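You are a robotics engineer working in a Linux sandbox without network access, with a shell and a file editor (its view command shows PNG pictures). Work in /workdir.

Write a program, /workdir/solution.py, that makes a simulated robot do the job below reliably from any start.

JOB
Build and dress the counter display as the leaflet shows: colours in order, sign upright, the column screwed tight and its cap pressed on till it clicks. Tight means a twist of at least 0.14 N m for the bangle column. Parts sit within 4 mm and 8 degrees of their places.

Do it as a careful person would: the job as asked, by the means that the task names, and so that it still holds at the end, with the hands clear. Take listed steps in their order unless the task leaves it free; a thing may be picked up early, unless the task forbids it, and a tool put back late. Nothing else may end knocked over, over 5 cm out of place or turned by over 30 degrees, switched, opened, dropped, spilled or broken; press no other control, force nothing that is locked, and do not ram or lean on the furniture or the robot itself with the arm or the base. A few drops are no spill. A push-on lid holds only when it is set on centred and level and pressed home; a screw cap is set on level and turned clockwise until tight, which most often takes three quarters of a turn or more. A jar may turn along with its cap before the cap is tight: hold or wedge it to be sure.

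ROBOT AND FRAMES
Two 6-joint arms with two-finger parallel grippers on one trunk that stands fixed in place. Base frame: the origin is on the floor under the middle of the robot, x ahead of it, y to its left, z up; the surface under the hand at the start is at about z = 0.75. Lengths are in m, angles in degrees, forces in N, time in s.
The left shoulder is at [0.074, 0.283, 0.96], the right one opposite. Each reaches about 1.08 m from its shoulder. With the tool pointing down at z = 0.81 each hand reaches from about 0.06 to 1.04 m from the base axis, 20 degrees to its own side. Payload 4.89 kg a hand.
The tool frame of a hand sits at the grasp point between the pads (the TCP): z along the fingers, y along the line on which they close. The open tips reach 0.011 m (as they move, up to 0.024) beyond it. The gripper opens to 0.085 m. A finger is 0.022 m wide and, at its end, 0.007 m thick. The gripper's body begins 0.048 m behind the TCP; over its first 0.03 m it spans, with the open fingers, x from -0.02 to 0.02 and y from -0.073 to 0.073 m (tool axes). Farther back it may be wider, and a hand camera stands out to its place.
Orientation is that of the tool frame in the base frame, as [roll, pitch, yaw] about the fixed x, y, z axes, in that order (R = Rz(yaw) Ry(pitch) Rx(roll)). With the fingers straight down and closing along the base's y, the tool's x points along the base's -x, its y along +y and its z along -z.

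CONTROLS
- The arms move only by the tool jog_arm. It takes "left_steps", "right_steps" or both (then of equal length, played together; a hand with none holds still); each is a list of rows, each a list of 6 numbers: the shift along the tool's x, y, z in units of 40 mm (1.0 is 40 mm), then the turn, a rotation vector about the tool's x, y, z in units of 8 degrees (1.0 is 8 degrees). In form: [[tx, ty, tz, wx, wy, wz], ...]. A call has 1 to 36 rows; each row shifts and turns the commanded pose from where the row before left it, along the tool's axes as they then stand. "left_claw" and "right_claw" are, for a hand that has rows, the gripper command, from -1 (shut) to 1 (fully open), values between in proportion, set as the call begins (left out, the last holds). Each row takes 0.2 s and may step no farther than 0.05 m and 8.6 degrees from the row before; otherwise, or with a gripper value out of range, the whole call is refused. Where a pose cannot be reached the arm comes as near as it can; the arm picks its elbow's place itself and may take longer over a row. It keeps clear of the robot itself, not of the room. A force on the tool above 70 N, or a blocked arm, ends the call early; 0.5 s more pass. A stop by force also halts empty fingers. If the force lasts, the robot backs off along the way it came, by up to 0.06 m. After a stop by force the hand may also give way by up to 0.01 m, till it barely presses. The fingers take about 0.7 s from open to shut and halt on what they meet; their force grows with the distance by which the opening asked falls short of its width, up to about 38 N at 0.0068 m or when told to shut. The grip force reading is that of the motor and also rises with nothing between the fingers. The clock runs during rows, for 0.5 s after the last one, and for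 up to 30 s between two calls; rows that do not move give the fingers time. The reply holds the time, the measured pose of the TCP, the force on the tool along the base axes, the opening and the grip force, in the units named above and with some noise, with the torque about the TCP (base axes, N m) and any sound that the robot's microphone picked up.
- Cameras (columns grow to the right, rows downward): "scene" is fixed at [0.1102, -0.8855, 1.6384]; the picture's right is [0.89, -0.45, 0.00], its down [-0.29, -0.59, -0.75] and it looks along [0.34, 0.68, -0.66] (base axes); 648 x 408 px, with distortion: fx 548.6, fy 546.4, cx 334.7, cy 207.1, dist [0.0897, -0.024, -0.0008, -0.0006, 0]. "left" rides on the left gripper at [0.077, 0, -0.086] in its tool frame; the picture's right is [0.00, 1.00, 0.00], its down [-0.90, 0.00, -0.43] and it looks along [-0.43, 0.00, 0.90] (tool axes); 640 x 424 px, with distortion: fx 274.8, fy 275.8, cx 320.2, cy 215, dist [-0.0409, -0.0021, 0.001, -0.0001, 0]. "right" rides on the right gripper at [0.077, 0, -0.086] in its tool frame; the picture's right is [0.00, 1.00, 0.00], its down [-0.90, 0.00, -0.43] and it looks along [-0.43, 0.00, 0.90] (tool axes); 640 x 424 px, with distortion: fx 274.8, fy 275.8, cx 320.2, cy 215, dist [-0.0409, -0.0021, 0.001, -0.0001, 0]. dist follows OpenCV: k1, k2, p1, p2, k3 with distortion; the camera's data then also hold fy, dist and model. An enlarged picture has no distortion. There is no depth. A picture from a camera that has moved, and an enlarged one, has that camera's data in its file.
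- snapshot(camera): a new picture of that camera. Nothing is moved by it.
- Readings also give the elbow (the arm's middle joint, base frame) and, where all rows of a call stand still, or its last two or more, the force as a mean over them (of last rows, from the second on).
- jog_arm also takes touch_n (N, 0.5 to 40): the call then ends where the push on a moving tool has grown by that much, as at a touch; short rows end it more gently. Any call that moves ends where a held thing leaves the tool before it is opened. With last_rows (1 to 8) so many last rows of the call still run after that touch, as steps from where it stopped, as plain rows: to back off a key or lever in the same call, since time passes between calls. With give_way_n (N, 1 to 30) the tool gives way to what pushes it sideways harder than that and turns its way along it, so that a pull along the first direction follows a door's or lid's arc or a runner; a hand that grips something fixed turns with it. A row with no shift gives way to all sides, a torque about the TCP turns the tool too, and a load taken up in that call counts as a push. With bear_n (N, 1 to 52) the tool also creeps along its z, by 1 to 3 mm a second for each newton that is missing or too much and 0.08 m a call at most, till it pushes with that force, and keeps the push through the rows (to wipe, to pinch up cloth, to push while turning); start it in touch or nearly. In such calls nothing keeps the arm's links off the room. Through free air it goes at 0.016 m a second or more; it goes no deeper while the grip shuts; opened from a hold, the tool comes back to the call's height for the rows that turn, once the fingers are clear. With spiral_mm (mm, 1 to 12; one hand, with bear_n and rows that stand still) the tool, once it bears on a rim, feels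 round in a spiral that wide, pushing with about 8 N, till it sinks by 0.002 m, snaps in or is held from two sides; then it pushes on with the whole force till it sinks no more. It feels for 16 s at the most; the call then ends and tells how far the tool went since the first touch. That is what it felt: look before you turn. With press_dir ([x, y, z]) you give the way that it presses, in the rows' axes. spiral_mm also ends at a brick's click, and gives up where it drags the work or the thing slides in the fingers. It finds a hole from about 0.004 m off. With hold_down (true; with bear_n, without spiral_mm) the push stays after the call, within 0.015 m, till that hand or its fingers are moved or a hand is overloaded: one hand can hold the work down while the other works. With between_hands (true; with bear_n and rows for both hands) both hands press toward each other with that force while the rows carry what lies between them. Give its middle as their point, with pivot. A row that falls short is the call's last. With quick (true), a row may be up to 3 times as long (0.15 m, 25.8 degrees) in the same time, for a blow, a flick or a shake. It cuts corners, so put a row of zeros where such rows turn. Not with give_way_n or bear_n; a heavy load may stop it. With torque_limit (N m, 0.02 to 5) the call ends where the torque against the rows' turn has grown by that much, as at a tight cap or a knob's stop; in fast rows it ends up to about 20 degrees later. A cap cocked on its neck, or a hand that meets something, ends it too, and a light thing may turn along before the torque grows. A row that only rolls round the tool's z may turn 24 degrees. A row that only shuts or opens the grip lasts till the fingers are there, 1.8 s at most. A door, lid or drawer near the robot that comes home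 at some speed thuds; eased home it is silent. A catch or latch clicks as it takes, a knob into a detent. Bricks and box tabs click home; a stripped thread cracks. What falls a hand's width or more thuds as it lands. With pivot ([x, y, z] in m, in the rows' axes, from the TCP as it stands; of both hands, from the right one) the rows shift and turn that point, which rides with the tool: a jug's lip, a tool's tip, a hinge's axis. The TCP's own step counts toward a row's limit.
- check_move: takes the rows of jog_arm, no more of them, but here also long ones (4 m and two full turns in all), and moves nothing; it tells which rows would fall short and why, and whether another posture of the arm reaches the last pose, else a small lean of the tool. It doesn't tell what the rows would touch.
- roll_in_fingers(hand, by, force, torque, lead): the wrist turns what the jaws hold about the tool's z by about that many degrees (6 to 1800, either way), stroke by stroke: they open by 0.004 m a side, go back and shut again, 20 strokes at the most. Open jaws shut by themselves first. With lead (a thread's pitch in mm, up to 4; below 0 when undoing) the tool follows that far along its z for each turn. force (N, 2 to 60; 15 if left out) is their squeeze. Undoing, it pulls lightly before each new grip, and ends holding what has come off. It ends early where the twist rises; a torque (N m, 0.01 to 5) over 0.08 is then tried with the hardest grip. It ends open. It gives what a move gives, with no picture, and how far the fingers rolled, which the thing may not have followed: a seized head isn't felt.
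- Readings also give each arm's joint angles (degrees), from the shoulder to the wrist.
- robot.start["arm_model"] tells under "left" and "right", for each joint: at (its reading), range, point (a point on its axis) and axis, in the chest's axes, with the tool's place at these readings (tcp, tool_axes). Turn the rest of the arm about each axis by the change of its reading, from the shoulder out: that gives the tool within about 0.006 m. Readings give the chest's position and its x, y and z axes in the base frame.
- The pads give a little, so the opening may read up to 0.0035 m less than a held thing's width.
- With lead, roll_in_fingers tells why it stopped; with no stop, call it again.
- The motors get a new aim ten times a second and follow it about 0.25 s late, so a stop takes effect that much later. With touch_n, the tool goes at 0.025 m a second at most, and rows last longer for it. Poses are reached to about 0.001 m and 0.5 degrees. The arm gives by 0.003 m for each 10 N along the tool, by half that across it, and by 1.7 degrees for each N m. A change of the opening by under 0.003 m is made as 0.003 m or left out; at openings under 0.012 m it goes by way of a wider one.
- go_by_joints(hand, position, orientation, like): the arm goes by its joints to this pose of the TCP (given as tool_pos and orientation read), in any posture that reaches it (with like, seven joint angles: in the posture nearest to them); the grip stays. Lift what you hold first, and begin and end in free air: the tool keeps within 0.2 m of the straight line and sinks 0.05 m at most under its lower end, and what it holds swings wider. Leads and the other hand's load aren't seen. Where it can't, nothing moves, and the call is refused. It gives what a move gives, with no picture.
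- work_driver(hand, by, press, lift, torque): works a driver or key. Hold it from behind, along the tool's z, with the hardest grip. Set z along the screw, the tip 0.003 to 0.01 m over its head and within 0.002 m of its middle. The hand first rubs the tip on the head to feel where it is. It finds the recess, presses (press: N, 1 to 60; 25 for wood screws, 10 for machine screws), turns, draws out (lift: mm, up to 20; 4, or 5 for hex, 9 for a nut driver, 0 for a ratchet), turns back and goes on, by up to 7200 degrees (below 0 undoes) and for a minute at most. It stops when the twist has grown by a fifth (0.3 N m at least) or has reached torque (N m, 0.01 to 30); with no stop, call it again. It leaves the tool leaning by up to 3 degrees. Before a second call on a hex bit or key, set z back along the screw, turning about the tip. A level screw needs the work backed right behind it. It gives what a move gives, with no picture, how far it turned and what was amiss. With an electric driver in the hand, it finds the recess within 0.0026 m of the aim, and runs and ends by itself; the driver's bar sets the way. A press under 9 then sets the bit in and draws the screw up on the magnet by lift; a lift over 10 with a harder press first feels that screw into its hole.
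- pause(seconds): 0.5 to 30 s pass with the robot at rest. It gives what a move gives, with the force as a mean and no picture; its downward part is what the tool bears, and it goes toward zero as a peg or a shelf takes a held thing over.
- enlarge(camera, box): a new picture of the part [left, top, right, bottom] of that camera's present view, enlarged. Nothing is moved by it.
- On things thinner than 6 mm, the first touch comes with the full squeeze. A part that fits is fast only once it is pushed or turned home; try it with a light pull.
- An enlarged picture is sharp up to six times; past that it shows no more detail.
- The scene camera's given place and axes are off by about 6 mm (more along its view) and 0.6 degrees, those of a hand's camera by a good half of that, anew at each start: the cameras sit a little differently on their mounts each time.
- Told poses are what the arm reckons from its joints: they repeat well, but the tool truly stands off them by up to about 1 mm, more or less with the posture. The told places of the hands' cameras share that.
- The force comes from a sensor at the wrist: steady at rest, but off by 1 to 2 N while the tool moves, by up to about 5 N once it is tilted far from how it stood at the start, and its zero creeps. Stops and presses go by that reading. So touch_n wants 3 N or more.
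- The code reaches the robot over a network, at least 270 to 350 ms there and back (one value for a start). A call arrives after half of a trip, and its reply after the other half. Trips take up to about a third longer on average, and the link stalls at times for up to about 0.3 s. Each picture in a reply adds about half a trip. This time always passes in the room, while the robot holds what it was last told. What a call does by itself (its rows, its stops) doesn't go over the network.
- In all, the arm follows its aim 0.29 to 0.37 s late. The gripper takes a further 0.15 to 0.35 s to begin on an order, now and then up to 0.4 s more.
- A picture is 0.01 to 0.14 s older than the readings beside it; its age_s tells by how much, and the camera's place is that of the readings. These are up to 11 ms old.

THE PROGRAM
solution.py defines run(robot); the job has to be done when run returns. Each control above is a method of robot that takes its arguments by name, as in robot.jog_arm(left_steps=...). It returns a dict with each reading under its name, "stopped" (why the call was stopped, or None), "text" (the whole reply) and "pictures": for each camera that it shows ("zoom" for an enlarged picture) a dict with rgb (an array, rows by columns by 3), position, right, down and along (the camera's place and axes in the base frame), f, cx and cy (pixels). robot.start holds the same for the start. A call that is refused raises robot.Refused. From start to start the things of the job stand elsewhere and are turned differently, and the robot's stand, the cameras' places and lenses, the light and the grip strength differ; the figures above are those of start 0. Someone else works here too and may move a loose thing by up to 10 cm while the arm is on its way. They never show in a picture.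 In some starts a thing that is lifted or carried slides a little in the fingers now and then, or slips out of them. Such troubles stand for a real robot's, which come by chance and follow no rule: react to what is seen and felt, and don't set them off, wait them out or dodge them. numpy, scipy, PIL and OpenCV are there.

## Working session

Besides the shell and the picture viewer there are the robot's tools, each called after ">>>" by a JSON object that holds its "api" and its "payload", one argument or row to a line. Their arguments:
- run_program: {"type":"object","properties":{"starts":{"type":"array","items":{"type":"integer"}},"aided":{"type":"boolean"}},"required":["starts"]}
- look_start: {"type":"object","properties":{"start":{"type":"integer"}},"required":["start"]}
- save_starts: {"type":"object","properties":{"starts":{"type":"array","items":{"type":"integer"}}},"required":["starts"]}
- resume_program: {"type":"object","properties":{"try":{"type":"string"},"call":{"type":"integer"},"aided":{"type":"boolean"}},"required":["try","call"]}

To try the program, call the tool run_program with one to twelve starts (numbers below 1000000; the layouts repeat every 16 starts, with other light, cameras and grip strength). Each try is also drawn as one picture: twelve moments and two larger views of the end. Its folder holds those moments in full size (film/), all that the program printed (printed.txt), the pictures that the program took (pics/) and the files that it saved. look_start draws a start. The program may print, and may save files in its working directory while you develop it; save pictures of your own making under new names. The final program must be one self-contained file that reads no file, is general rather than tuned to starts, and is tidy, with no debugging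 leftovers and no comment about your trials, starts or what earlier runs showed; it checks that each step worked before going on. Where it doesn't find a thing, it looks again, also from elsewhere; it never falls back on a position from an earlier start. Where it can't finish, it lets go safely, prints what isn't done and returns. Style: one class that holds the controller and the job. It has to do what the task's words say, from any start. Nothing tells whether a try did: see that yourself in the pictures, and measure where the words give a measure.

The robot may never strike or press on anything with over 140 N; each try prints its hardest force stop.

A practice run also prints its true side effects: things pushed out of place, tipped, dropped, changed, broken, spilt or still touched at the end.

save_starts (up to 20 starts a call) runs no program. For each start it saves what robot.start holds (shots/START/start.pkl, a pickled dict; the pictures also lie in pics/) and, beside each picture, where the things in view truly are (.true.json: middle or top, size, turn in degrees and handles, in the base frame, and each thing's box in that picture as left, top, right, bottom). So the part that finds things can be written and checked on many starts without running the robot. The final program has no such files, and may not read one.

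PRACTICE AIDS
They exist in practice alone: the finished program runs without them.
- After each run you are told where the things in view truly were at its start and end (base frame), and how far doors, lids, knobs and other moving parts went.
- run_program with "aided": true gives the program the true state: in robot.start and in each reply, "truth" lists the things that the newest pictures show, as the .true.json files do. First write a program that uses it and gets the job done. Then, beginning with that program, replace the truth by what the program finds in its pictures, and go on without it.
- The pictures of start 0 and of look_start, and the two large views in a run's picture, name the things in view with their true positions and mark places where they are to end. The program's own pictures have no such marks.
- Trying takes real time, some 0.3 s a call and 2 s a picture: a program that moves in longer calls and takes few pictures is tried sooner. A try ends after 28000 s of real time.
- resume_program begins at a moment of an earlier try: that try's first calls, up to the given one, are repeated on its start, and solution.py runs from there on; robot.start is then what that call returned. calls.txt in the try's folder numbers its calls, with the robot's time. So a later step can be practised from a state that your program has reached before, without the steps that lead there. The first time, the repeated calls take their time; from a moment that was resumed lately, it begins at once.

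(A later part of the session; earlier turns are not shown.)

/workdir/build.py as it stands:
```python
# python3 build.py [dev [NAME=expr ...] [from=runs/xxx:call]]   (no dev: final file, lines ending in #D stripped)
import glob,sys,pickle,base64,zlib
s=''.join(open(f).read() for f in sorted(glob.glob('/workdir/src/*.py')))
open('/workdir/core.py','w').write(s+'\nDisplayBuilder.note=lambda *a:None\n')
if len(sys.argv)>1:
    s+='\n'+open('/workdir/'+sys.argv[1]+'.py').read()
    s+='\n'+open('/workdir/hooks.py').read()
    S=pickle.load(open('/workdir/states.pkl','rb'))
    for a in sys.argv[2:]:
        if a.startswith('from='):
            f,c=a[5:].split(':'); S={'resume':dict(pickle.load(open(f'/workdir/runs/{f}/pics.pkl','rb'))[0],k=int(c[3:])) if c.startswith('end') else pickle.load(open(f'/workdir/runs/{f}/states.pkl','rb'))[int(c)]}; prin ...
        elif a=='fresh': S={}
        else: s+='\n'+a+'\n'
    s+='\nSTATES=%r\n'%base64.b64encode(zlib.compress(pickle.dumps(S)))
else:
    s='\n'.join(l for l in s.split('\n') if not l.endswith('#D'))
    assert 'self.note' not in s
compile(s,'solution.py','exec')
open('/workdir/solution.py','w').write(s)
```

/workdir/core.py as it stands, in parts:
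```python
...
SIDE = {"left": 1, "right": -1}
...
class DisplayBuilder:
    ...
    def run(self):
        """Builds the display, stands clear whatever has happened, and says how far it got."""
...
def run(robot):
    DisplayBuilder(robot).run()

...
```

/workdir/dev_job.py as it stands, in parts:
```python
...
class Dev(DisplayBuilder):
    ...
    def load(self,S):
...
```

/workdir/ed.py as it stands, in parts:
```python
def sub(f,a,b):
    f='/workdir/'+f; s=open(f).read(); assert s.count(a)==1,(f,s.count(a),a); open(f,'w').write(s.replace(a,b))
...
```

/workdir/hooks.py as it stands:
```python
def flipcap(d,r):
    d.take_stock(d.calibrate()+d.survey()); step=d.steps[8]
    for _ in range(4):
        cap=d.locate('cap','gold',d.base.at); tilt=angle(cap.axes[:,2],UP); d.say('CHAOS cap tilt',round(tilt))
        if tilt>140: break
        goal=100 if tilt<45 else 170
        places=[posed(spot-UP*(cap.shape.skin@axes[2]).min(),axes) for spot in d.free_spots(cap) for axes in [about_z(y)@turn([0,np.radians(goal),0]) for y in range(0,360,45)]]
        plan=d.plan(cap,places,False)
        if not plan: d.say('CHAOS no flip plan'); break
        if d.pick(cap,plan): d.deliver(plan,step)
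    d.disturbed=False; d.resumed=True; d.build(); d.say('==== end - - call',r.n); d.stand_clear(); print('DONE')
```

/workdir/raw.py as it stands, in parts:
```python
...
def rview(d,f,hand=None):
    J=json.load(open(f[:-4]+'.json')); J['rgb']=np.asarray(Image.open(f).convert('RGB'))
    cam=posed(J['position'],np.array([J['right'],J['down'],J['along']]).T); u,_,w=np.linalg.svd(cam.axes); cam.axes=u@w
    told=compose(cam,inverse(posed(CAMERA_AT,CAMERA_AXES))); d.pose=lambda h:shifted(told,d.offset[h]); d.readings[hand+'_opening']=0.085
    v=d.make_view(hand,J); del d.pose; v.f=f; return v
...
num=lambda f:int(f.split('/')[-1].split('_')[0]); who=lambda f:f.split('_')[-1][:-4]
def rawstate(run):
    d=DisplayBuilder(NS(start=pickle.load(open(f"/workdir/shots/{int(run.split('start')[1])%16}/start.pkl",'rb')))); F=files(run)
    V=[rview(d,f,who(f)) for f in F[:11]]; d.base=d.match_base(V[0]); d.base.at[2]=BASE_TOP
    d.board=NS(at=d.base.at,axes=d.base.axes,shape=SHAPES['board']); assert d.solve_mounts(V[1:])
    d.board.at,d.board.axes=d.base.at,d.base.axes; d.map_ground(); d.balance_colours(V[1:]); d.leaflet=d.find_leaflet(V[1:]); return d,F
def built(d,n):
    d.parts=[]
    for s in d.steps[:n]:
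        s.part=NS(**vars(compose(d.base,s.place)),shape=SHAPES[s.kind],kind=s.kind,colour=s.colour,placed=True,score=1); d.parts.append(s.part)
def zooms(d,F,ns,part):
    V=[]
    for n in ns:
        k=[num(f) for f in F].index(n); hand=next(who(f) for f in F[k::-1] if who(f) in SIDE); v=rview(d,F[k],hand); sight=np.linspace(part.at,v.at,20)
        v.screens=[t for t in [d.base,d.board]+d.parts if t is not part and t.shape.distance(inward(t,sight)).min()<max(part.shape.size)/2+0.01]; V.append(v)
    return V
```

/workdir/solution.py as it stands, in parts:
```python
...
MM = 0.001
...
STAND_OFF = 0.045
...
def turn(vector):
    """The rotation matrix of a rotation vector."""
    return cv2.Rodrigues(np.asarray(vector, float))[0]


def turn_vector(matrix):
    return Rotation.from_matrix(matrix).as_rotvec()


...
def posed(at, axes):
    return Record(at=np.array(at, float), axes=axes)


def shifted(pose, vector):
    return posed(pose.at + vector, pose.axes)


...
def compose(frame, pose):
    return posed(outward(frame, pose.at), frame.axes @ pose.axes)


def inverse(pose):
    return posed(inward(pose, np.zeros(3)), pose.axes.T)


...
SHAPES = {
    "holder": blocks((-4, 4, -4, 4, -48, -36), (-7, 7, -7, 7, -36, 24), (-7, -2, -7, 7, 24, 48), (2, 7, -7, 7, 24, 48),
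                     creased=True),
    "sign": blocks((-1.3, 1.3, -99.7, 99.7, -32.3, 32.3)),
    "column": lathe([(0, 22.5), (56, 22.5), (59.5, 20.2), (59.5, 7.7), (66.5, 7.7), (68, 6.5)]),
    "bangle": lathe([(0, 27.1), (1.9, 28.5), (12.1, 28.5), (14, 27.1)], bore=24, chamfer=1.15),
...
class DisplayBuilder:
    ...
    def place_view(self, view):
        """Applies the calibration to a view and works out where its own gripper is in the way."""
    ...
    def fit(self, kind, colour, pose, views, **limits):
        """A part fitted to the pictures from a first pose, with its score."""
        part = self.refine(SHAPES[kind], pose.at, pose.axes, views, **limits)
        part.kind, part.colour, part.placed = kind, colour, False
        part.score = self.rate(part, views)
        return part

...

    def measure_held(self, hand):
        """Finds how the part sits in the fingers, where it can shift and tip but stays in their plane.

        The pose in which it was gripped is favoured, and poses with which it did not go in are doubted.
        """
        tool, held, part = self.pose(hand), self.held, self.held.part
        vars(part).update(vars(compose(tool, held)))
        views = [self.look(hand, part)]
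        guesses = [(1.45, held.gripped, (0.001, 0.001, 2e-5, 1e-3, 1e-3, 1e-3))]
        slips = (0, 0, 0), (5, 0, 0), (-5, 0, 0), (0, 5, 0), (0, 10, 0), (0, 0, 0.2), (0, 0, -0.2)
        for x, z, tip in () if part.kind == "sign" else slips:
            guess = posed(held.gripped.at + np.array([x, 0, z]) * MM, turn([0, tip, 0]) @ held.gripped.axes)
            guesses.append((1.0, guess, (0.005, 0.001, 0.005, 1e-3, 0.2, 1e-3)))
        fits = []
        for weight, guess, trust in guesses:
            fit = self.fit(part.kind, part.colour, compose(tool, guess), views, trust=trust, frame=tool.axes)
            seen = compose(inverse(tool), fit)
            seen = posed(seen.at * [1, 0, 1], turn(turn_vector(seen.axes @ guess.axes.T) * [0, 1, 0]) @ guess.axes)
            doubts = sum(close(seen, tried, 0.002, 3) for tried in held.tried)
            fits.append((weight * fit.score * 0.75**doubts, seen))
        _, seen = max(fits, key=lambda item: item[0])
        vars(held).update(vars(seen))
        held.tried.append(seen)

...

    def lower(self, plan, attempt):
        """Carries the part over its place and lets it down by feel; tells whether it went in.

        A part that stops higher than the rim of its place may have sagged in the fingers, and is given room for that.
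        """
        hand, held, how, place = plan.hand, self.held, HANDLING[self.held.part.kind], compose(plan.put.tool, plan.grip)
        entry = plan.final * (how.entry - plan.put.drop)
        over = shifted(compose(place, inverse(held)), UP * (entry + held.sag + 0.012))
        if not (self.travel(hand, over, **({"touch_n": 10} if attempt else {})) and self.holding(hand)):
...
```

View /workdir/v/a.png

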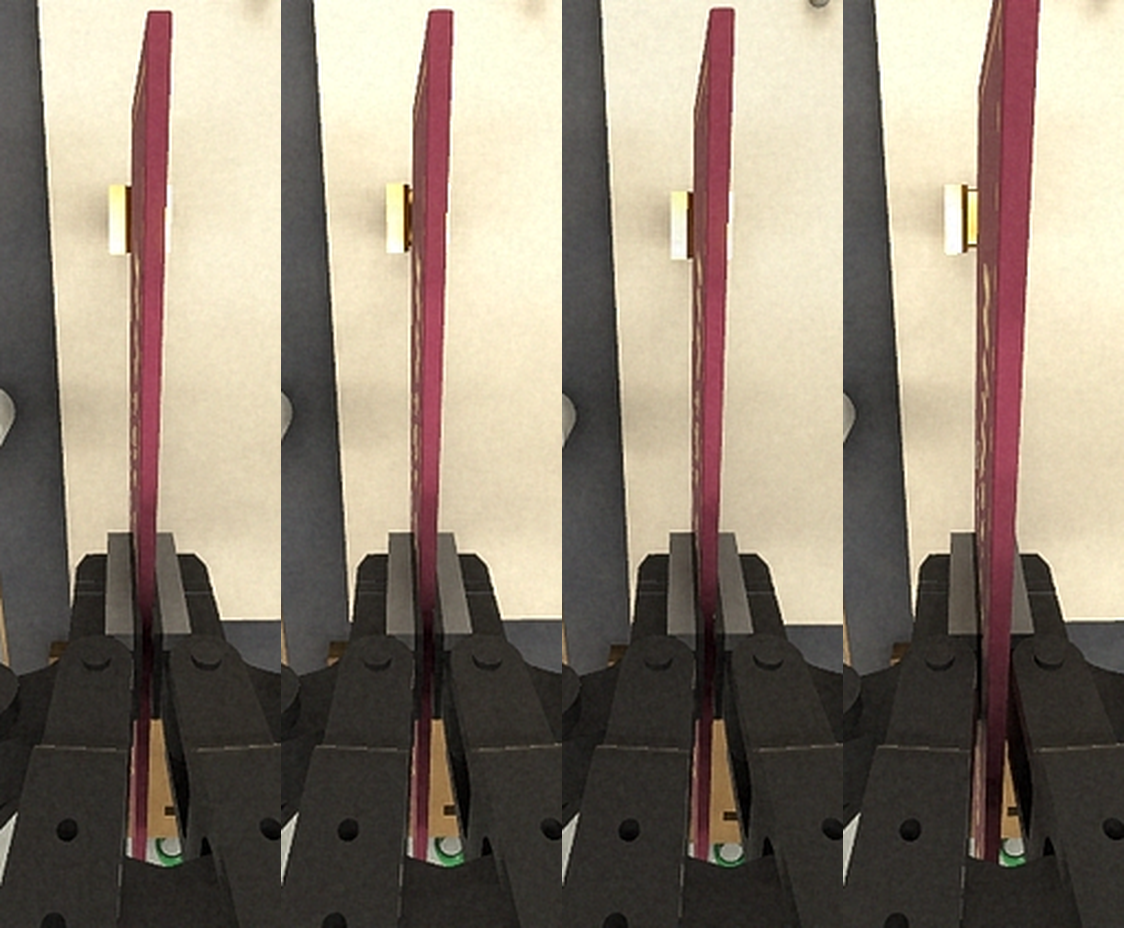

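```bash
cd /workdir; cat > t_s101.py <<'E'
from raw import *
d,F=rawstate('037_start101'); built(d,2)
sign=NS(**vars(compose(d.base,posed([-0.15,0,0.0125],np.eye(3)))),shape=SHAPES['sign'],kind='sign',colour='wine',placed=False,score=1)
for n in (167,350):
    v=zooms(d,F,[n],sign)[0]; v.opening=0.02; d.place_view(v)
    tool=shifted(v.told,d.offset[v.hand]); g=compose(inverse(shifted(tool,tool.axes[:,2]*STAND_OFF)),sign)
    print(n,'tool',tool.at,'sign in tool when gripped (nominal stand pose)',g.at*1000)
for n in (175,208,244,357):
    v=zooms(d,F,[n],sign)[0]; v.opening=0.003; d.place_view(v); v.screens=[]
    tool=shifted(v.told,d.offset[v.hand]); out=[]
    for z in range(4,45,4):
      for tip in (-0.1,0,0.1):
        guess=compose(tool,posed([0,0,z*MM],turn([0,tip,0])@g.axes))
        f=d.fit('sign','wine',guess,[v],trust=(0.005,0.001,0.005,1e-2,0.2,1e-2),frame=tool.axes)
        s=compose(inverse(tool),f); out.append((round(f.score,2),np.round(s.at*1000,1),np.round(np.degrees(turn_vector(s.axes@g.axes.T)),1)))
    print(n,'tool',np.round(tool.at,4))
    for o in sorted(out,key=lambda o:-o[0])[:4]: print('   ',o)
E
python3 t_s101.py; grep -n '^HANDLING' -A22 solution.py; grep -n "def grasp" -A80 solution.py | sed -n 1,85p
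```

```text
167 tool [ 0.3447 -0.0003  0.8436] sign in tool when gripped (nominal stand pose) [0.5281 0.095  3.831 ]
350 tool [ 0.3438 -0.003   0.8418] sign in tool when gripped (nominal stand pose) [-2.0391 -0.8933  2.0415]
175 tool [0.5403 0.0364 0.9152]
    (np.float64(0.85), array([-1.4, -0.2, 21. ]), array([-0. ,  0.4,  0.2]))
    (np.float64(0.85), array([-0.7, -0. , 23.7]), array([0.1, 0.4, 0.2]))
    (np.float64(0.85), array([ 0. ,  0.2, 26.5]), array([ 0.2, -0.4,  0.2]))
    (np.float64(0.85), array([ 0.1,  0.1, 26.5]), array([0.2, 0.1, 0.2]))
208 tool [0.5396 0.0362 0.9147]
    (np.float64(0.84), array([-0.6,  0. , 23.7]), array([ 0.1, -0.3,  0.2]))
    (np.float64(0.84), array([-0.6,  0. , 23.7]), array([0.1, 0.1, 0.2]))
    (np.float64(0.84), array([-0.6, -0. , 23.7]), array([0.1, 0.4, 0.2]))
    (np.float64(0.84), array([ 0.2,  0.1, 26.5]), array([0.2, 0.1, 0.2]))
244 tool [0.5401 0.0356 0.9149]
    (np.float64(0.86), array([-0.5,  0.1, 23.6]), array([ 0.1, -0.3,  0.2]))
    (np.float64(0.86), array([-0.5,  0. , 23.6]), array([0.1, 0. , 0.2]))
    (np.float64(0.86), array([-0.5,  0. , 23.6]), array([0. , 0.3, 0.2]))
    (np.float64(0.85), array([-1.3, -0.1, 20.7]), array([-0. ,  0.2,  0.2]))
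357 tool [0.5395 0.0357 0.9139]
    (np.float64(0.79), array([0.9, 0.4, 7.8]), array([0.4, 1.1, 0.2]))
    (np.float64(0.78), array([0.4, 0.3, 5.1]), array([0.3, 0.3, 0.2]))
    (np.float64(0.78), array([0.6, 0.4, 7.9]), array([0.3, 1.7, 0.2]))
    (np.float64(0.77), array([-0.2,  0.1,  2.9]), array([0.1, 0.3, 0.2]))
346:HANDLING = {
347-    "holder": handling(14, (-36, 48), 28, 60, 12, [0]),
348-    "sign": handling(3, (-32, 32), 28, 0, 22, [0], bite=16),
349-    "column": handling(45, (-34, 22), 18, 0, 12, [0]),
350-    "bangle": handling(57, (-5, 5), 6, 0, 68, [3, 10]),
351-    "cap": handling(53.6, (-9, 1.5), 6, 0, 9, [0]),
352-    "short post": handling(23, (-14, -1), 10, 60, 12, [0, 5]),
353-    "medium post": handling(23, (-21, 6), 18, 60, 12, [0, 5]),
354-    "tall post": handling(23, (-28, 13), 24, 60, 12, [0, 5]),
355-    "ring": handling(26, (-3.5, 3.5), 4, 45, 26, [1, 10]),
356-}
357-
358-
359-def hand_boxes(opening):
360-    """The gripper as boxes in the tool frame: middles, axes and half sizes."""
361-    gap, tip = opening / 2, tip_reach(opening)
362-    knuckle = np.array([gap + 0.0075, tip - 0.0445])
363-    heel = knuckle + [0.018, -0.0065]
364-    crank_angle = 0.58 - np.arcsin((gap - 0.0057) / 0.0575)
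365-    crank = np.array([0.0306, -0.0835]) + 0.0317 * np.array([np.cos(crank_angle), np.sin(crank_angle)])
366-    links = [((gap + 0.0035, tip - 0.034), (gap + 0.0035, tip - 0.0035), 0.0035, 0.011),
367-             ((gap + 0.01, tip - 0.04), (gap + 0.01, tip - 0.01), 0.0035, 0.008),
368-             (knuckle, heel, 0.006, 0.0135), (heel, crank, 0.006, 0.012),
1600:    def grasp(self, part, plan):
1601-        """Shuts the fingers on a part, and tells whether they hold it."""
1602-        hand, tool, opening = plan.hand, plan.pick.tool, plan.pick.opening
1603-        if not self.travel(hand, backed(tool, STAND_OFF), opening):
1604-            return False
1605-        view = self.look(hand, part)
1606-        fit = self.fit(part.kind, part.colour, part, [view], trust=(0.001, 0.001, 2e-5, 1e-3, 1e-3, 1e-3))
1607-        if fit.score < 0.25:
1608-            return False
1609-        tool = shifted(tool, fit.at - part.at)
1610-        part.at = fit.at
1611-        reply = self.drive(hand, glide(self.aim[hand], backed(tool, 0.012), 0.005), touch_n=6)
1612-        if reply["stopped"] or self.feel(hand, tool) > 0.003:
1613-            self.move(hand, backed(tool, STAND_OFF), 0.008)
1614-            self.disturbed = True
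1615-            return False
1616-        if plan.pick.sink:
1617-            self.feel(hand, backed(tool, -plan.pick.sink), 4)
1618-        self.set_fingers(hand, max(0, plan.grip.width - 0.01))
1619-        grip = compose(inverse(self.pose(hand)), compose(tool, plan.grip))
1620-        grip.at[1] = 0
1621-        self.held = Record(**vars(grip), width=plan.grip.width, part=part, gripped=grip, tried=[], sag=0)
1622-        if not self.holding(hand):
1623-            self.let_go(hand, opening)
1624-        return self.held is not None
1625-
1626-    def pick(self, part, plan):
1627-        """Grips a part and lifts it, and tells whether it got so far; a pose that fails is shunned from then on."""
1628-        hand = plan.hand
1629-        if self.grasp(part, plan):
1630-            gripped = self.aim[hand]
1631-            if self.feel(hand, shifted(gripped, UP * 0.03), 10) < 0.005 or not self.holding(hand):
1632-                return True
1633-            self.feel(hand, gripped)
1634-            self.let_go(hand, plan.pick.opening)
1635-        self.shunned.append(plan.pick.tool)
1636-        return False
1637-
1638-    def hand_over(self, edges, step):
1639-        """Offers the sign, held by its edges, to the other hand; returns that hand's plan, or None."""
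1640-        giver, taker, held, sign = edges.hand, other_hand(edges.hand), self.held, self.held.part
1641-        if self.holding(giver) and self.travel(giver, edges.offer) and self.holding(giver):
1642-            vars(sign).update(vars(compose(self.pose(giver), held)))
1643-            self.parts.append(Record(**vars(self.pose(giver)), shape=SHAPES["hand"]))
1644-            self.held, self.active = None, taker
1645-            plan = self.plan_home(sign, step, [taker])
1646-            taken = plan and self.grasp(sign, plan)
1647-            if taken:
1648-                held = self.held
1649-                self.parts[-1] = Record(**vars(self.pose(taker)), shape=SHAPES["hand"])
1650-                self.let_go(giver, edges.pick.opening)
1651-            self.park(giver if taken else taker)
1652-            self.parts.pop()
1653-            self.held, self.active = held, taker if taken else giver
1654-            if taken:
1655-                return plan
1656-        if self.holding(giver):
1657-            self.travel(giver, shifted(edges.pick.tool, UP * 0.02))
1658-        self.set_down(giver)
1659-        self.disturbed = True
1660-        return None
1661-
1662-    def drag(self, part):
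1663-        """Presses lightly on a part that cannot be gripped where it lies, and draws it into the open."""
1664-        shift, hand = self.way_out(part, self.parts), nearer_hand(part.at)
1665-        if shift is None:
1666-            shift, self.disturbed = self.way_out(part, [other for other in self.parts if other.placed]), True
1667-        if shift is None:
1668-            raise RuntimeError(f"the {part.colour} {part.kind} cannot be gripped where it lies")
1669-        core = outward(part, part.shape.core)
1670-        spot = core[np.linalg.norm((core - part.at - 0.003 * unit(shift))[:, :2], axis=1).argmin()]
1671-        plumb = spot + UP * np.arange(0, 0.09, 0.001)[:, None]
1672-        at = plumb[part.shape.distance(inward(part, plumb)) < 0.008][-1] + UP * (tip_reach(0) - 0.008)
1673-        tools = [posed(at, facing(yaw)) for yaw in sorted(range(-120, 121, 30), key=abs)]
1674-        tool = max(tools, key=lambda tool: self.clearance(part, [shifted(tool, k * shift) for k in (0, 0.5, 1)], 0))
1675-        if self.travel(hand, shifted(tool, UP * 0.035), 0):
1676-            self.feel(hand, shifted(tool, -UP * 0.012), 4)
1677-            end = shifted(self.aim[hand], shift + 0.004 * unit(shift))
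1678-            self.bear(hand, glide(self.aim[hand], end, 0.002) + [end] * 2, 5)
1679-            self.move(hand, shifted(self.aim[hand], UP * 0.035), 0.008)
1680-            part.at = part.at + shift
```

```bash
cd /workdir
cat > t_signheld.py <<'E'
from raw import *
import sys
def go(run):
    d,F=rawstate(run); built(d,2); lines=[]
    place=compose(d.base,d.steps[2].place)
    sign=NS(**vars(compose(d.base,posed([-0.15,0,0.0125],np.eye(3)))),shape=SHAPES['sign'],kind='sign',colour='wine',placed=False,score=1)
    g=None; hand=None
    for k,f in enumerate(F):
        if who(f) in SIDE: hand=who(f); continue
        J=json.load(open(f[:-4]+'.json')); p=np.array(J['position'])
        if np.linalg.norm((p-sign.at)[:2])<0.095 and 0.9<p[2]<0.95 and abs(p[0]-sign.at[0])<0.012:
            v=rview(d,f,hand); tool=shifted(v.told,d.offset[hand])
            if tool.axes[2,2]<-0.99 and np.linalg.norm((tool.at-sign.at)[:2])<0.015:
                g=compose(inverse(shifted(tool,tool.axes[:,2]*STAND_OFF)),sign); g.at[:2]=0
        if g is not None and who(F[k-1]) in SIDE and num(F[k-1])==num(f)-1 and abs(p[0]-place.at[0])<0.012 and np.linalg.norm((p-place.at)[:2])<0.095 and 0.97<p[2]<1.04:
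            v=rview(d,f,hand); v.opening=0.003; d.place_view(v); tool=shifted(v.told,d.offset[hand])
            if tool.axes[2,2]>-0.99 or np.linalg.norm((tool.at-place.at)[:2])>0.015: continue
            row=[]
            for z,trust in [(0,(0.001,0.001,2e-5,1e-3,1e-3,1e-3))]+[(z,(0.005,0.001,0.005,1e-3,0.2,1e-3)) for z in (0,5,10,20)]+[(z,(0.001,0.001,0.005,1e-3,1e-3,1e-3)) for z in (10,20)]:
                guess=posed(g.at+[0,0,z*MM],g.axes)
                fit=d.fit('sign','wine',compose(tool,guess),[v],trust=trust,frame=tool.axes); s=compose(inverse(tool),fit)
                row.append('%.2f(%4.1f %4.1f %4.1f)'%(fit.score,s.at[0]*1000,(s.at[2]-g.at[2])*1000,np.degrees(turn_vector(s.axes@g.axes.T))[1]))
            lines.append(f'{run[4:]} {num(f):4d} '+' '.join(row))
    return lines
if __name__=='__main__':
    from multiprocessing import Pool
    runs=sorted(r.split('/')[-1] for n in sys.argv[1:] for r in glob.glob(f'runs/{n}_start*'))
    with Pool(4) as P:
        for L in P.imap(go,runs): print('\n'.join(L))
E
nproc; time python3 t_signheld.py 037 039
```

```text
2
start100  185 0.66( 0.0 -0.0 -0.0) 0.68(-0.0  0.2 -1.1) 0.66(-0.0  4.7  2.4) 0.59(-1.3  9.8  4.9) 0.58( 1.6 17.7  7.6) 0.66( 0.0  8.5  0.0) 0.39(-0.1 20.1  0.0)
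start101  175 0.44(-0.1 -0.0  0.0) 0.72(-4.9  2.8 -6.1) 0.78(-3.8  8.5 -2.2) 0.75(-2.7 12.7 -0.6) 0.85(-0.8 19.4  0.9) 0.82(-0.6 15.7 -0.0) 0.83(-0.1 19.9  0.0)
start101  208 0.43(-0.1 -0.0  0.0) 0.69(-2.9  1.5 -7.4) 0.78(-3.8  8.3 -2.2) 0.78(-2.7 12.6 -0.5) 0.83(-0.7 19.3  0.8) 0.80(-0.6 15.8 -0.0) 0.82(-0.1 19.8  0.0)
start101  244 0.43(-0.1 -0.0  0.0) 0.68(-1.9  1.3 -7.7) 0.76(-3.1  7.8 -3.0) 0.80(-2.5 12.7 -0.6) 0.85(-0.6 19.2  0.7) 0.83(-0.6 15.7 -0.0) 0.84(-0.1 19.5  0.0)
start101  357 0.78(-0.3 -0.0  0.0) 0.78(-1.6 -0.1  1.3) 0.76(-1.0  2.1  2.0) 0.75( 0.0  5.0  2.7) 0.34( 0.4 19.6  0.0) 0.72( 0.2  3.3  0.0) 0.35( 0.1 19.4 -0.0)
start102  166 0.74( 0.2 -0.0  0.0) 0.68(-2.4  1.4 -0.0) 0.73(-0.5  4.3  2.2) 0.71(-0.8  8.6  3.8) 0.70( 2.3 17.4  8.8) 0.66(-0.0  7.9  0.0) 0.46( 0.0 17.9  0.0)
start103  168 0.69( 0.0 -0.0  0.0) 0.71( 0.0 -0.7  2.3) 0.63(-0.1  3.7  5.1) 0.66(-0.2  8.5  8.2) 0.52(-0.4 18.0 13.1) 0.48(-0.0  9.7  0.0) 0.39(-0.0 19.9 -0.0)
start104  174 0.67(-0.0 -0.0  0.0) 0.65(-0.0 -0.5  2.6) 0.68(-0.1  3.8  5.7) 0.67(-0.2  8.4  8.2) 0.18(-1.1 18.6 15.6) 0.51(-0.0  9.6  0.0) 0.36(-0.0 20.0  0.0)
start105  183 0.80( 0.1 -0.0  0.0) 0.82( 1.7 -0.8  0.3) 0.79( 1.9  3.7  3.2) 0.75( 2.6  8.4  5.8) 0.68( 4.6 17.7 10.7) 0.68( 0.1  8.9  0.0) 0.55( 0.1 19.8 -0.0)
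start106  435 0.55( 0.0 -0.0  0.0) 0.56( 0.1  0.2  0.2) 0.58( 0.1  4.8  2.2) 0.59( 0.1  9.4  4.1) 0.28(-0.8 20.8 14.7) 0.54( 0.0  9.3  0.0) 0.45( 0.0 19.6  0.0)
start106 1020 0.54( 0.0 -0.0  0.0) 0.55( 0.1  0.3  0.6) 0.57( 0.1  4.8  2.4) 0.58( 0.1  9.4  3.9) 0.33(-0.9 20.7 15.2) 0.53( 0.0  9.3  0.0) 0.42( 0.0 19.8 -0.0)
start107  167 0.65( 0.0 -0.0 -0.0) 0.65( 0.1 -0.9 -1.4) 0.65( 0.0  4.2  2.2) 0.66( 0.0  9.1  4.1) 0.40( 0.6 19.2 16.2) 0.29( 0.0  9.6 -0.0) 0.33( 0.0 19.9  0.0)
start108  169 0.78( 0.0 -0.0  0.0) 0.79( 0.2 -0.4  2.2) 0.76( 0.3  3.8  4.6) 0.78( 0.5  8.5  7.8) 0.73( 2.0 17.8 12.4) 0.67( 0.0  9.6  0.0) 0.58( 0.0 20.0 -0.0)
start109  169 0.69( 0.0 -0.0  0.0) 0.69(-0.0 -1.0  3.7) 0.71(-0.1  3.7  6.6) 0.60(-0.9  8.7  9.8) 0.57( 2.8 16.8 13.7) 0.46( 0.0  9.8 -0.0) 0.34( 0.0 19.9 -0.0)
start110  171 0.43(-0.0 -0.0 -0.0) 0.45(-0.1  0.3 -2.8) 0.36(-0.7  5.1 -0.2) 0.50( 3.3  9.5 12.1) 0.18( 3.4 18.7 12.6) 0.32( 0.0  9.5 -0.0) 0.27( 0.1 19.6 -0.0)
start111  172 0.69(-0.0 -0.0  0.0) 0.71(-0.1 -0.9  3.9) 0.60( 0.0  3.7  6.3) 0.60(-0.5  8.5  9.2) 0.44( 1.9 17.6 16.2) 0.42( 0.0  9.5 -0.0) 0.35(-0.0 20.0 -0.0)
real	0m24.032s
user	0m46.096s
sys	0m0.744s
```

```bash
cd /workdir; grep -n "sag" solution.py; grep -n "def handling" -A12 solution.py; grep -n "def ways" -B2 -A75 solution.py; grep -n "def room" -A30 solution.py
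```

```text
547:            skin = np.vstack([skin] + [points + UP * sag for sag in {0, load.sag}])
1621:        self.held = Record(**vars(grip), width=plan.grip.width, part=part, gripped=grip, tried=[], sag=0)
1692:            self.feel(hand, shifted(self.aim[hand], UP * (self.held.sag + 0.015)), 15)
1706:        A part that stops higher than the rim of its place may have sagged in the fingers, and is given room for that.
1710:        over = shifted(compose(place, inverse(held)), UP * (entry + held.sag + 0.012))
1724:        clear = entry + held.sag + 0.004
1732:            held.sag = height()
335:def handling(width, band, cover, lean, entry, drops, bite=2):
336-    """How a kind of part is handled, from sizes in mm.
337-
338-    The pads close to the width on a band of its axis and should cover so much of it. To be set in its place,
339-    the part is lowered by the entry, with the hand no more than the lean (in degrees) off its axis; past the
340-    bite it has surely gone in. It may be let go at any of the drops above its seat.
341-    """
342-    return Record(width=width * MM, band=np.array(band) * MM, cover=cover * MM, lean=lean, entry=entry * MM,
343-                  drops=np.array(drops) * MM, bite=bite * MM)
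344-
345-
346-HANDLING = {
347-    "holder": handling(14, (-36, 48), 28, 60, 12, [0]),
580-        self.drive(hand, [self.aim[hand]] * 3, opening)
581-
582:    def ways(self, hand, goal, opening):
583-        """The corners of ways to a pose, the simplest and lowest first.
584-
585-        At each end the hand goes straight up, or back along its fingers, or turns them down.
586-        The last ways lead through open space.
587-        """
588-        start, hub = self.aim[hand], posed([0.5, 0.15 * SIDE[hand], 1.0], facing(0))
589-
590-        def raised(pose, level, manner):
591-            pose = (pose, backed(pose, 0.03), posed(pose.at, turn(swing(pose.axes[:, 2], -UP)) @ pose.axes))[manner]
592-            return shifted(pose, UP * max(0, level - self.hand_points([pose], opening, self.held)[:, 2].min()))
593-
594-        if close(start, goal, 0.06, 20):
595-            yield [start, start, goal]
596-        for by, levels in (([], (0.865, 0.9, 0.93, 0.98, 1.05)), ([hub], (0.865, 0.95))):
597-            for first, last, level in itertools.product(range(3), range(3), levels):
598-                yield [start, raised(start, level, first), *by, raised(goal, level, last), goal]
599-
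600-    def route(self, hand, goal, opening):
601-        """The legs of a way to a pose that keeps clear of everything, as low as is safe, or None.
602-
603-        Only the first and the last leg may come as close to things as the two ends do.
604-        The fingers take the new opening after the first.
605-        """
606-        joints, now = np.array(self.readings[hand + "_joint angles"], float), self.opening(hand)
607-
608-        def room(poses, width):
609-            return min(CLEAR, *self.room(self.hand_points(poses, width, self.held), self.held and self.held.part))
610-
611-        leaving, arriving = room([self.aim[hand]], now), room([goal], opening)
612-        for corners in self.ways(hand, goal, opening) if arriving > 0.001 else ():
613-            pairs = list(itertools.pairwise(corners))
614-            needs = [leaving, *[CLEAR] * (len(pairs) - 2), arriving if len(pairs) > 2 else min(leaving, arriving)]
615-            for long in [None] + [k for k in range(1, len(pairs) - 1) if apart(*pairs[k])[1] > 1]:
616-                legs = []
617-                for k, ((one, other), need) in enumerate(zip(pairs, needs)):
618-                    if room([one] + glide(one, other, 0.012, long_way=k == long), opening if k else now) < need - 0.002:
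619-                        break
620-                    leg = glide(one, other, 0.03 if self.held else 0.045, long_way=k == long) + [other]
621-                    legs.append(leg if apart(one, other) > (0.0005, 0.1) else [])
622-                else:
623-                    if self.reaches(hand, sum(legs, []) + [goal], joints):
624-                        return legs
625-        return None
626-
627-    def fly(self, hand, goal, opening=None, **options):
628-        """Takes a hand to a pose in free air, with a new opening if one is given, and tells whether it got there."""
629-        change = opening is not None and abs(opening - self.opening(hand)) > 0.002
630-        legs = self.route(hand, goal, opening if change else self.opening(hand))
631-        if legs is None or change and legs[0] and self.drive(hand, legs[0])["stopped"]:
632-            return False
633-        if change:
634-            legs[0] = [self.aim[hand]] * 4
635-        reply = self.drive(hand, sum(legs, []) + [goal], opening, **options)
636-        distance, degrees = apart(goal, self.pose(hand))
637-        if not reply["stopped"] and (0.002 < distance < 0.02 or 1 < degrees < 6):
638-            reply = self.move(hand, goal)
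639-        return not reply["stopped"] and close(goal, self.pose(hand), 0.004, 2)
640-
641-    def travel(self, hand, goal, opening=None, **options):
642-        """Flies a hand to a pose, once the other one is out of the way."""
643-        self.take_turn(hand)
644-        return self.fly(hand, goal, opening, **options)
645-
646-    def hands(self):
647-        """Both hands, the one at work first."""
648-        return sorted(SIDE, key=lambda hand: hand != self.active)
649-
650-    def take_turn(self, hand):
651-        """Parks the other arm before this one begins to work."""
652-        if self.active != hand:
653-            self.park(other_hand(hand))
654-            self.active = hand
655-
656-    def park(self, hand):
657-        """Takes an empty hand to its own side, high over the bench."""
525:    def room(self, points, skip=None, reach=0.03):
526-        """How far points keep from the ground, and from everything else; beyond the reach it is not worked out."""
527-        floor, room = points[:, 2].min() - TABLE_TOP, reach
528-        if self.board is None:
529-            return floor, room
530-        room = min(room, (WALLS - inward(self.board, points)[:, :2].max(0)).min())
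531-        low = points[points[:, 2] < BASE_TOP + 0.012 + reach]
532-        for thing in (self.board, self.base):
533-            floor = thing.shape.distance(inward(thing, low)).min(initial=floor)
534-        middle, half = (points.max(0) + points.min(0)) / 2, np.ptp(points, axis=0) / 2
535-        for thing in self.parts + [self.leaflet] * (self.leaflet is not None):
536-            extent = np.abs(thing.axes) @ thing.shape.extent + reach
537-            if thing is not skip and np.all(np.abs(thing.at - middle) < half + extent):
538-                near = points[np.all(np.abs(points - thing.at) < extent, 1)]
539-                room = thing.shape.distance(inward(thing, near)).min(initial=room)
540-        return floor, room
541-
542-    def hand_points(self, poses, opening, load=None):
543-        """Points on the gripper, and on what it holds, in all these poses."""
544-        skin = hand_skin(round(min(opening, 0.085) / MM))
545-        if load is not None:
546-            points = outward(load, np.vstack([load.part.shape.skin, load.part.shape.core]))
547-            skin = np.vstack([skin] + [points + UP * sag for sag in {0, load.sag}])
548-        return np.vstack([outward(pose, skin) for pose in poses])
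549-
550-    def drive(self, hand, poses, opening=None, **options):
551-        """Takes a hand through poses, one to a row, and returns the last reply."""
552-        rows, last = [], self.aim[hand]
553-        for pose in poses:
554-            step = compose(inverse(last), pose)
555-            rows.append(np.r_[step.at / 0.04, np.degrees(turn_vector(step.axes)) / 8].tolist())
--
608:        def room(poses, width):
609-            return min(CLEAR, *self.room(self.hand_points(poses, width, self.held), self.held and self.held.part))
610-
611-        leaving, arriving = room([self.aim[hand]], now), room([goal], opening)
612-        for corners in self.ways(hand, goal, opening) if arriving > 0.001 else ():
613-            pairs = list(itertools.pairwise(corners))
614-            needs = [leaving, *[CLEAR] * (len(pairs) - 2), arriving if len(pairs) > 2 else min(leaving, arriving)]
615-            for long in [None] + [k for k in range(1, len(pairs) - 1) if apart(*pairs[k])[1] > 1]:
616-                legs = []
617-                for k, ((one, other), need) in enumerate(zip(pairs, needs)):
618-                    if room([one] + glide(one, other, 0.012, long_way=k == long), opening if k else now) < need - 0.002:
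619-                        break
620-                    leg = glide(one, other, 0.03 if self.held else 0.045, long_way=k == long) + [other]
621-                    legs.append(leg if apart(one, other) > (0.0005, 0.1) else [])
622-                else:
623-                    if self.reaches(hand, sum(legs, []) + [goal], joints):
624-                        return legs
625-        return None
626-
627-    def fly(self, hand, goal, opening=None, **options):
628-        """Takes a hand to a pose in free air, with a new opening if one is given, and tells whether it got there."""
629-        change = opening is not None and abs(opening - self.opening(hand)) > 0.002
630-        legs = self.route(hand, goal, opening if change else self.opening(hand))
631-        if legs is None or change and legs[0] and self.drive(hand, legs[0])["stopped"]:
632-            return False
633-        if change:
634-            legs[0] = [self.aim[hand]] * 4
635-        reply = self.drive(hand, sum(legs, []) + [goal], opening, **options)
636-        distance, degrees = apart(goal, self.pose(hand))
637-        if not reply["stopped"] and (0.002 < distance < 0.02 or 1 < degrees < 6):
638-            reply = self.move(hand, goal)
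```

```bash
cd /workdir; sed -n 1775,1882p solution.py; cat ed.py
```

```text
    def press(self, part):
        """Presses on the middle of the cap with the shut fingers, harder each time; tells whether it clicked."""
        hand, at = nearer_hand(part.at), outward(self.base, STUD + UP * (0.081 + tip_reach(0)))
        top = posed(at, facing(min(self.free_yaws(part, at, 0), key=abs)))
        if not self.travel(hand, shifted(top, UP * 0.03), 0):
            return False
        self.feel(hand, shifted(top, -UP * 0.008), 5)
        for force in (40, 52):
            if not self.clicked:
                self.bear(hand, [self.aim[hand]] * 10, force)
        self.move(hand, shifted(top, UP * 0.03), 0.008)
        return self.clicked

    # ------------------------------------------------------------------ the job

    def sits(self, part, step, fresh=True):
        """Whether a part is in the place of a step; one that is still to be fastened may stand a little proud.

        The sign can slide in its holders, so it is held to a closer limit when it is freshly set.
        """
        seen = compose(inverse(compose(self.base, step.place)), part)
        square = part.shape.turned or abs(seen.axes[0, 0]) > np.cos(np.radians(6))
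        proud = np.clip(seen.at[2], 0, 0.006 * step.to_fasten)
        slack = 0.0025 if fresh and part.kind == "sign" else 0.0032
        return np.linalg.norm(seen.at - UP * proud) < slack and angle(seen.axes[:, 2], UP) < 7 and square

    def carry(self, part, step):
        """Takes a part to its place, or to where it can be gripped better."""
        plan = self.plan_home(part, step) or self.plan_aside(part, step)
        if plan:
            if self.pick(part, plan):
                self.deliver(plan, step)
        elif part.kind == "sign" and (edges := self.plan_edges(part)):
            if self.pick(part, edges) and (plan := self.hand_over(edges, step)):
                self.deliver(plan, step)
        else:
            self.drag(part)

    def accept(self, part, step):
        """Marks a step as done."""
        vars(part).update(vars(compose(self.base, step.place)), placed=True)
        step.part, self.shunned, self.clicked = part, [], False

    def advance(self, step):
        """Looks at the part of a step, and then carries it, fastens it, or accepts it where it is."""
        fasten = {"column": self.screw, "cap": self.press}.get(step.kind)
        step.tries += 1
        if step.tries > 14:
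            raise RuntimeError(f"the {step.colour} {step.kind} does not go into its place")
        part = self.locate(step.kind, step.colour, outward(self.base, step.place.at))
        if step.balked or not self.sits(part, step):
            if fasten and not step.to_fasten:
                raise RuntimeError(f"the {step.kind} is fast, but not in its place")
            self.carry(part, step)
            step.balked = False
        elif step.to_fasten:
            step.to_fasten = step.balked = not fasten(part)
            self.check_base()
        else:
            self.accept(part, step)

    def review(self):
        """Looks again at the parts that sit loosely on top, and takes back the step of any that has left its place.

        One on which a fallen part leans is left as it is.
        """
        for step in reversed(self.steps):
            if not step.part or step.kind in ("column", "bangle", "cap"):
                continue
            covered = any(other.part and bears(step, other) for other in self.steps)
            if not covered and all(other.placed or self.gap(step.part, other) > 0.005 for other in self.parts):
                part, step.part = step.part, None
                if self.inspect(part) and part.kind == step.kind and self.sits(part, step, fresh=False):
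                    self.accept(part, step)
                else:
                    part.placed, self.disturbed = False, True

    def stand_clear(self):
        """Sets down whatever a hand still holds, and takes both hands away from the display."""
        if self.held:
            self.set_down(self.active)
        for hand in self.hands():
            self.park(hand)

    def build(self):
        """Does the steps in their order; after every mishap it takes stock anew and reviews what is done."""
        self.take_stock(self.calibrate() + self.survey())
        while step := next((step for step in self.steps if not step.part), None):
            self.advance(step)
            if all(step.part for step in self.steps):
                self.review()
            while self.disturbed:
                self.take_stock(self.views_round(self.base.at) + self.survey())
                self.review()

    def run(self):
        """Builds the display, stands clear whatever has happened, and says how far it got."""
        for stage in (self.build, self.stand_clear):
            try:
                stage()
            except Exception as trouble:
                print(f"Stopped: {trouble}")
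        undone = [f"{step.colour} {step.kind}" for step in self.steps if not step.part]
        print("Not done: " + ", ".join(undone) if undone else "The display is built and dressed.")


def run(robot):
    DisplayBuilder(robot).run()
def sub(f,a,b):
    f='/workdir/'+f; s=open(f).read(); assert s.count(a)==1,(f,s.count(a),a); open(f,'w').write(s.replace(a,b))
def method(f,name,new):
    import re
    f='/workdir/'+f; s=open(f).read(); i=s.index(f'    def {name}(')
    m=re.search(r'\n\n    (def |@|# ---)|\n\n\n|\n*\Z',s[i:]); open(f,'w').write(s[:i]+new.strip('\n')+s[i+m.start():])
```

```bash
cd /workdir; grep -ln "def measure_held\|def handling\|def lower" src/*; python3 - <<'E'
from ed import *
import glob
def where(t): return [f for f in glob.glob('src/*.py') if t in open(f).read()][0]
f=where('def measure_held')
sub(f,'''        The pose in which it was gripped is favoured, and poses with which it did not go in are doubted.
''','''        The pose in which it was gripped is favoured, and poses with which it did not go in are doubted.
        The sign is seen edge-on, where only a long slide along the fingers can be told.
''')
sub(f,'''        for x, z, tip in () if part.kind == "sign" else slips:
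            guess = posed(held.gripped.at + np.array([x, 0, z]) * MM, turn([0, tip, 0]) @ held.gripped.axes)
            guesses.append((1.0, guess, (0.005, 0.001, 0.005, 1e-3, 0.2, 1e-3)))
''','''        play, doubt = (0.005, 0.001, 0.005, 1e-3, 0.2, 1e-3), 0.75
        if part.kind == "sign":
            slips, play, doubt = ((0, 14, 0), (0, 22, 0)), (0.001, 0.001, 0.005, 1e-3, 1e-3, 1e-3), 1.0
        for x, z, tip in slips:
            guess = posed(held.gripped.at + np.array([x, 0, z]) * MM, turn([0, tip, 0]) @ held.gripped.axes)
            guesses.append((1.0, guess, play))
''')
sub(f,'0.75**doubts','doubt**doubts')
f=where('def handling')
sub(f,'drops, bite=2):','drops, bite=2, hover=12):')
sub(f,'''    The pads close to the width on a band of its axis and should cover so much of it. To be set in its place,
    the part is lowered by the entry, with the hand no more than the lean (in degrees) off its axis; past the
    bite it has surely gone in. It may be let go at any of the drops above its seat.
''','''    The pads close to the width on a band of its axis and should cover so much of it. The part arrives at the
    hover above the rim of its place and goes in by the entry, with the hand no more than the lean (in degrees)
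    off its axis; past the bite it has surely gone in. It may be let go at any of the drops above its seat.
''')
sub(f,'bite=bite * MM)','bite=bite * MM, hover=hover * MM)')
sub(f,'[0], bite=16)','[0], bite=16, hover=28)')
f=where('def lower')
sub(f,'UP * (entry + held.sag + 0.012))','UP * (entry + held.sag + how.hover))')
E
python3 build.py; diff final_v3.py.txt solution.py; awk 'length>120' solution.py | wc -l; grep -n "0\.012" solution.py
cat > t_signheld2.py <<'E'
import t_signheld,re
src=open('t_signheld.py').read()
a=src.index("            row=[]"); b=src.index("            lines.append")
src=src[:a]+'''            d.held=NS(**vars(g),part=sign,gripped=g,tried=[],sag=0,width=0.003); d.pose=lambda h:tool; d.look=lambda h,p=None:v
            home=posed(sign.at,sign.axes); row=[]
            for _ in range(3):
                d.measure_held(hand); row.append(str(np.round((d.held.at-g.at)*1000,1)))
            del d.pose,d.look; d.held=None; vars(sign).update(vars(home))
'''+src[b:]
exec(src)
E
python3 t_signheld2.py 037 039 038
```

```text
src/00_head.py
src/70_handle.py
335c335
< def handling(width, band, cover, lean, entry, drops, bite=2):
---
> def handling(width, band, cover, lean, entry, drops, bite=2, hover=12):
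338,340c338,340
<     The pads close to the width on a band of its axis and should cover so much of it. To be set in its place,
<     the part is lowered by the entry, with the hand no more than the lean (in degrees) off its axis; past the
<     bite it has surely gone in. It may be let go at any of the drops above its seat.
---
>     The pads close to the width on a band of its axis and should cover so much of it. The part arrives at the
>     hover above the rim of its place and goes in by the entry, with the hand no more than the lean (in degrees)
>     off its axis; past the bite it has surely gone in. It may be let go at any of the drops above its seat.
343c343
<                   drops=np.array(drops) * MM, bite=bite * MM)
---
>                   drops=np.array(drops) * MM, bite=bite * MM, hover=hover * MM)
348c348
<     "sign": handling(3, (-32, 32), 28, 0, 22, [0], bite=16),
---
>     "sign": handling(3, (-32, 32), 28, 0, 22, [0], bite=16, hover=28),
1556a1557
>         The sign is seen edge-on, where only a long slide along the fingers can be told.
1563c1564,1567
<         for x, z, tip in () if part.kind == "sign" else slips:
---
>         play, doubt = (0.005, 0.001, 0.005, 1e-3, 0.2, 1e-3), 0.75
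>         if part.kind == "sign":
>             slips, play, doubt = ((0, 14, 0), (0, 22, 0)), (0.001, 0.001, 0.005, 1e-3, 1e-3, 1e-3), 1.0
>         for x, z, tip in slips:
1565c1569
<             guesses.append((1.0, guess, (0.005, 0.001, 0.005, 1e-3, 0.2, 1e-3)))
---
>             guesses.append((1.0, guess, play))
1572c1576
<             fits.append((weight * fit.score * 0.75**doubts, seen))
---
>             fits.append((weight * fit.score * doubt**doubts, seen))
1710c1714
<         over = shifted(compose(place, inverse(held)), UP * (entry + held.sag + 0.012))
---
>         over = shifted(compose(place, inverse(held)), UP * (entry + held.sag + how.hover))
0
301:    steps += [(POSTS[k], "white", POST_HOLES[k] + UP * (lengths[k] / 2 - 0.012)) for k in (0, 4, 1, 3, 2)]
368:             (knuckle, heel, 0.006, 0.0135), (heel, crank, 0.006, 0.012),
389:        spacing = 0.007 if middle[2] > -0.05 else 0.012
531:        low = points[points[:, 2] < BASE_TOP + 0.012 + reach]
618:                    if room([one] + glide(one, other, 0.012, long_way=k == long), opening if k else now) < need - 0.002:
941:                cv2.circle(self.heights, self.cells(thing, hole).tolist(), 7, BASE_TOP + hole[2] - 0.012, -1)
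1231:        floor, room = self.room(self.hand_points(poses, opening), part, reach=0.012)
1272:            puts = picks and self.stances(part, grip, places, final * how.entry + 0.012,
1292:            rim = ground + np.array([about_z(yaw)[0] for yaw in range(0, 360, 20)]) * (radius + 0.012)
1334:            for put in self.stances(held.part, held, places, 0.012, {hand: 9.0}).values():
1403:            middles = RACK_HOLES + UP * (part.shape.size[2] / 2 - 0.012)
1422:                     for rise in (0, 0.006, 0.012) for tip in (-0.15, 0, 0.15)]
1455:            if moved < 0.012:
1518:            for reach in (0.02,) if spread else (0.003, 0.012, 0.03):
1615:        reply = self.drive(hand, glide(self.aim[hand], backed(tool, 0.012), 0.005), touch_n=6)
1680:            self.feel(hand, shifted(tool, -UP * 0.012), 4)
start100  185 [ 0. -0. -0.] [ 0. -0. -0.] [ 0. -0. -0.]
start101  175 [-0.1  0.  20.9] [-0.1  0.  20.9] [-0.1  0.  20.9]
start101  208 [-0.1  0.  20.9] [-0.1  0.  20.9] [-0.1  0.  20.9]
start101  244 [-0.   0.  20.2] [-0.   0.  20.2] [-0.   0.  20.2]
start101  357 [-0.3  0.  -0. ] [-0.3  0.  -0. ] [-0.3  0.  -0. ]
start102  166 [ 0.2  0.  -0. ] [ 0.2  0.  -0. ] [ 0.2  0.  -0. ]
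start103  168 [ 0.  0. -0.] [ 0.  0. -0.] [ 0.  0. -0.]
start104  174 [-0.  0. -0.] [-0.  0. -0.] [-0.  0. -0.]
start105  183 [ 0.1 -0.  -0. ] [ 0.1 -0.  -0. ] [ 0.1 -0.  -0. ]multiprocessing.pool.RemoteTraceback: 
"""
Traceback (most recent call last):
  File "<string>", line 4, in go
  File "/workdir/raw.py", line 12, in rawstate
    V=[rview(d,f,who(f)) for f in F[:11]]; d.base=d.match_base(V[0]); d.base.at[2]=BASE_TOP
                                                                      ^^^^^^^^^
AttributeError: 'NoneType' object has no attribute 'at'
"""

The above exception was the direct cause of the following exception:

Traceback (most recent call last):
  File "/workdir/t_signheld2.py", line 10, in <module>
    exec(src)
    ~~~~^^^^^
  File "<string>", line 29, in <module>
AttributeError: 'NoneType' object has no attribute 'at'
```

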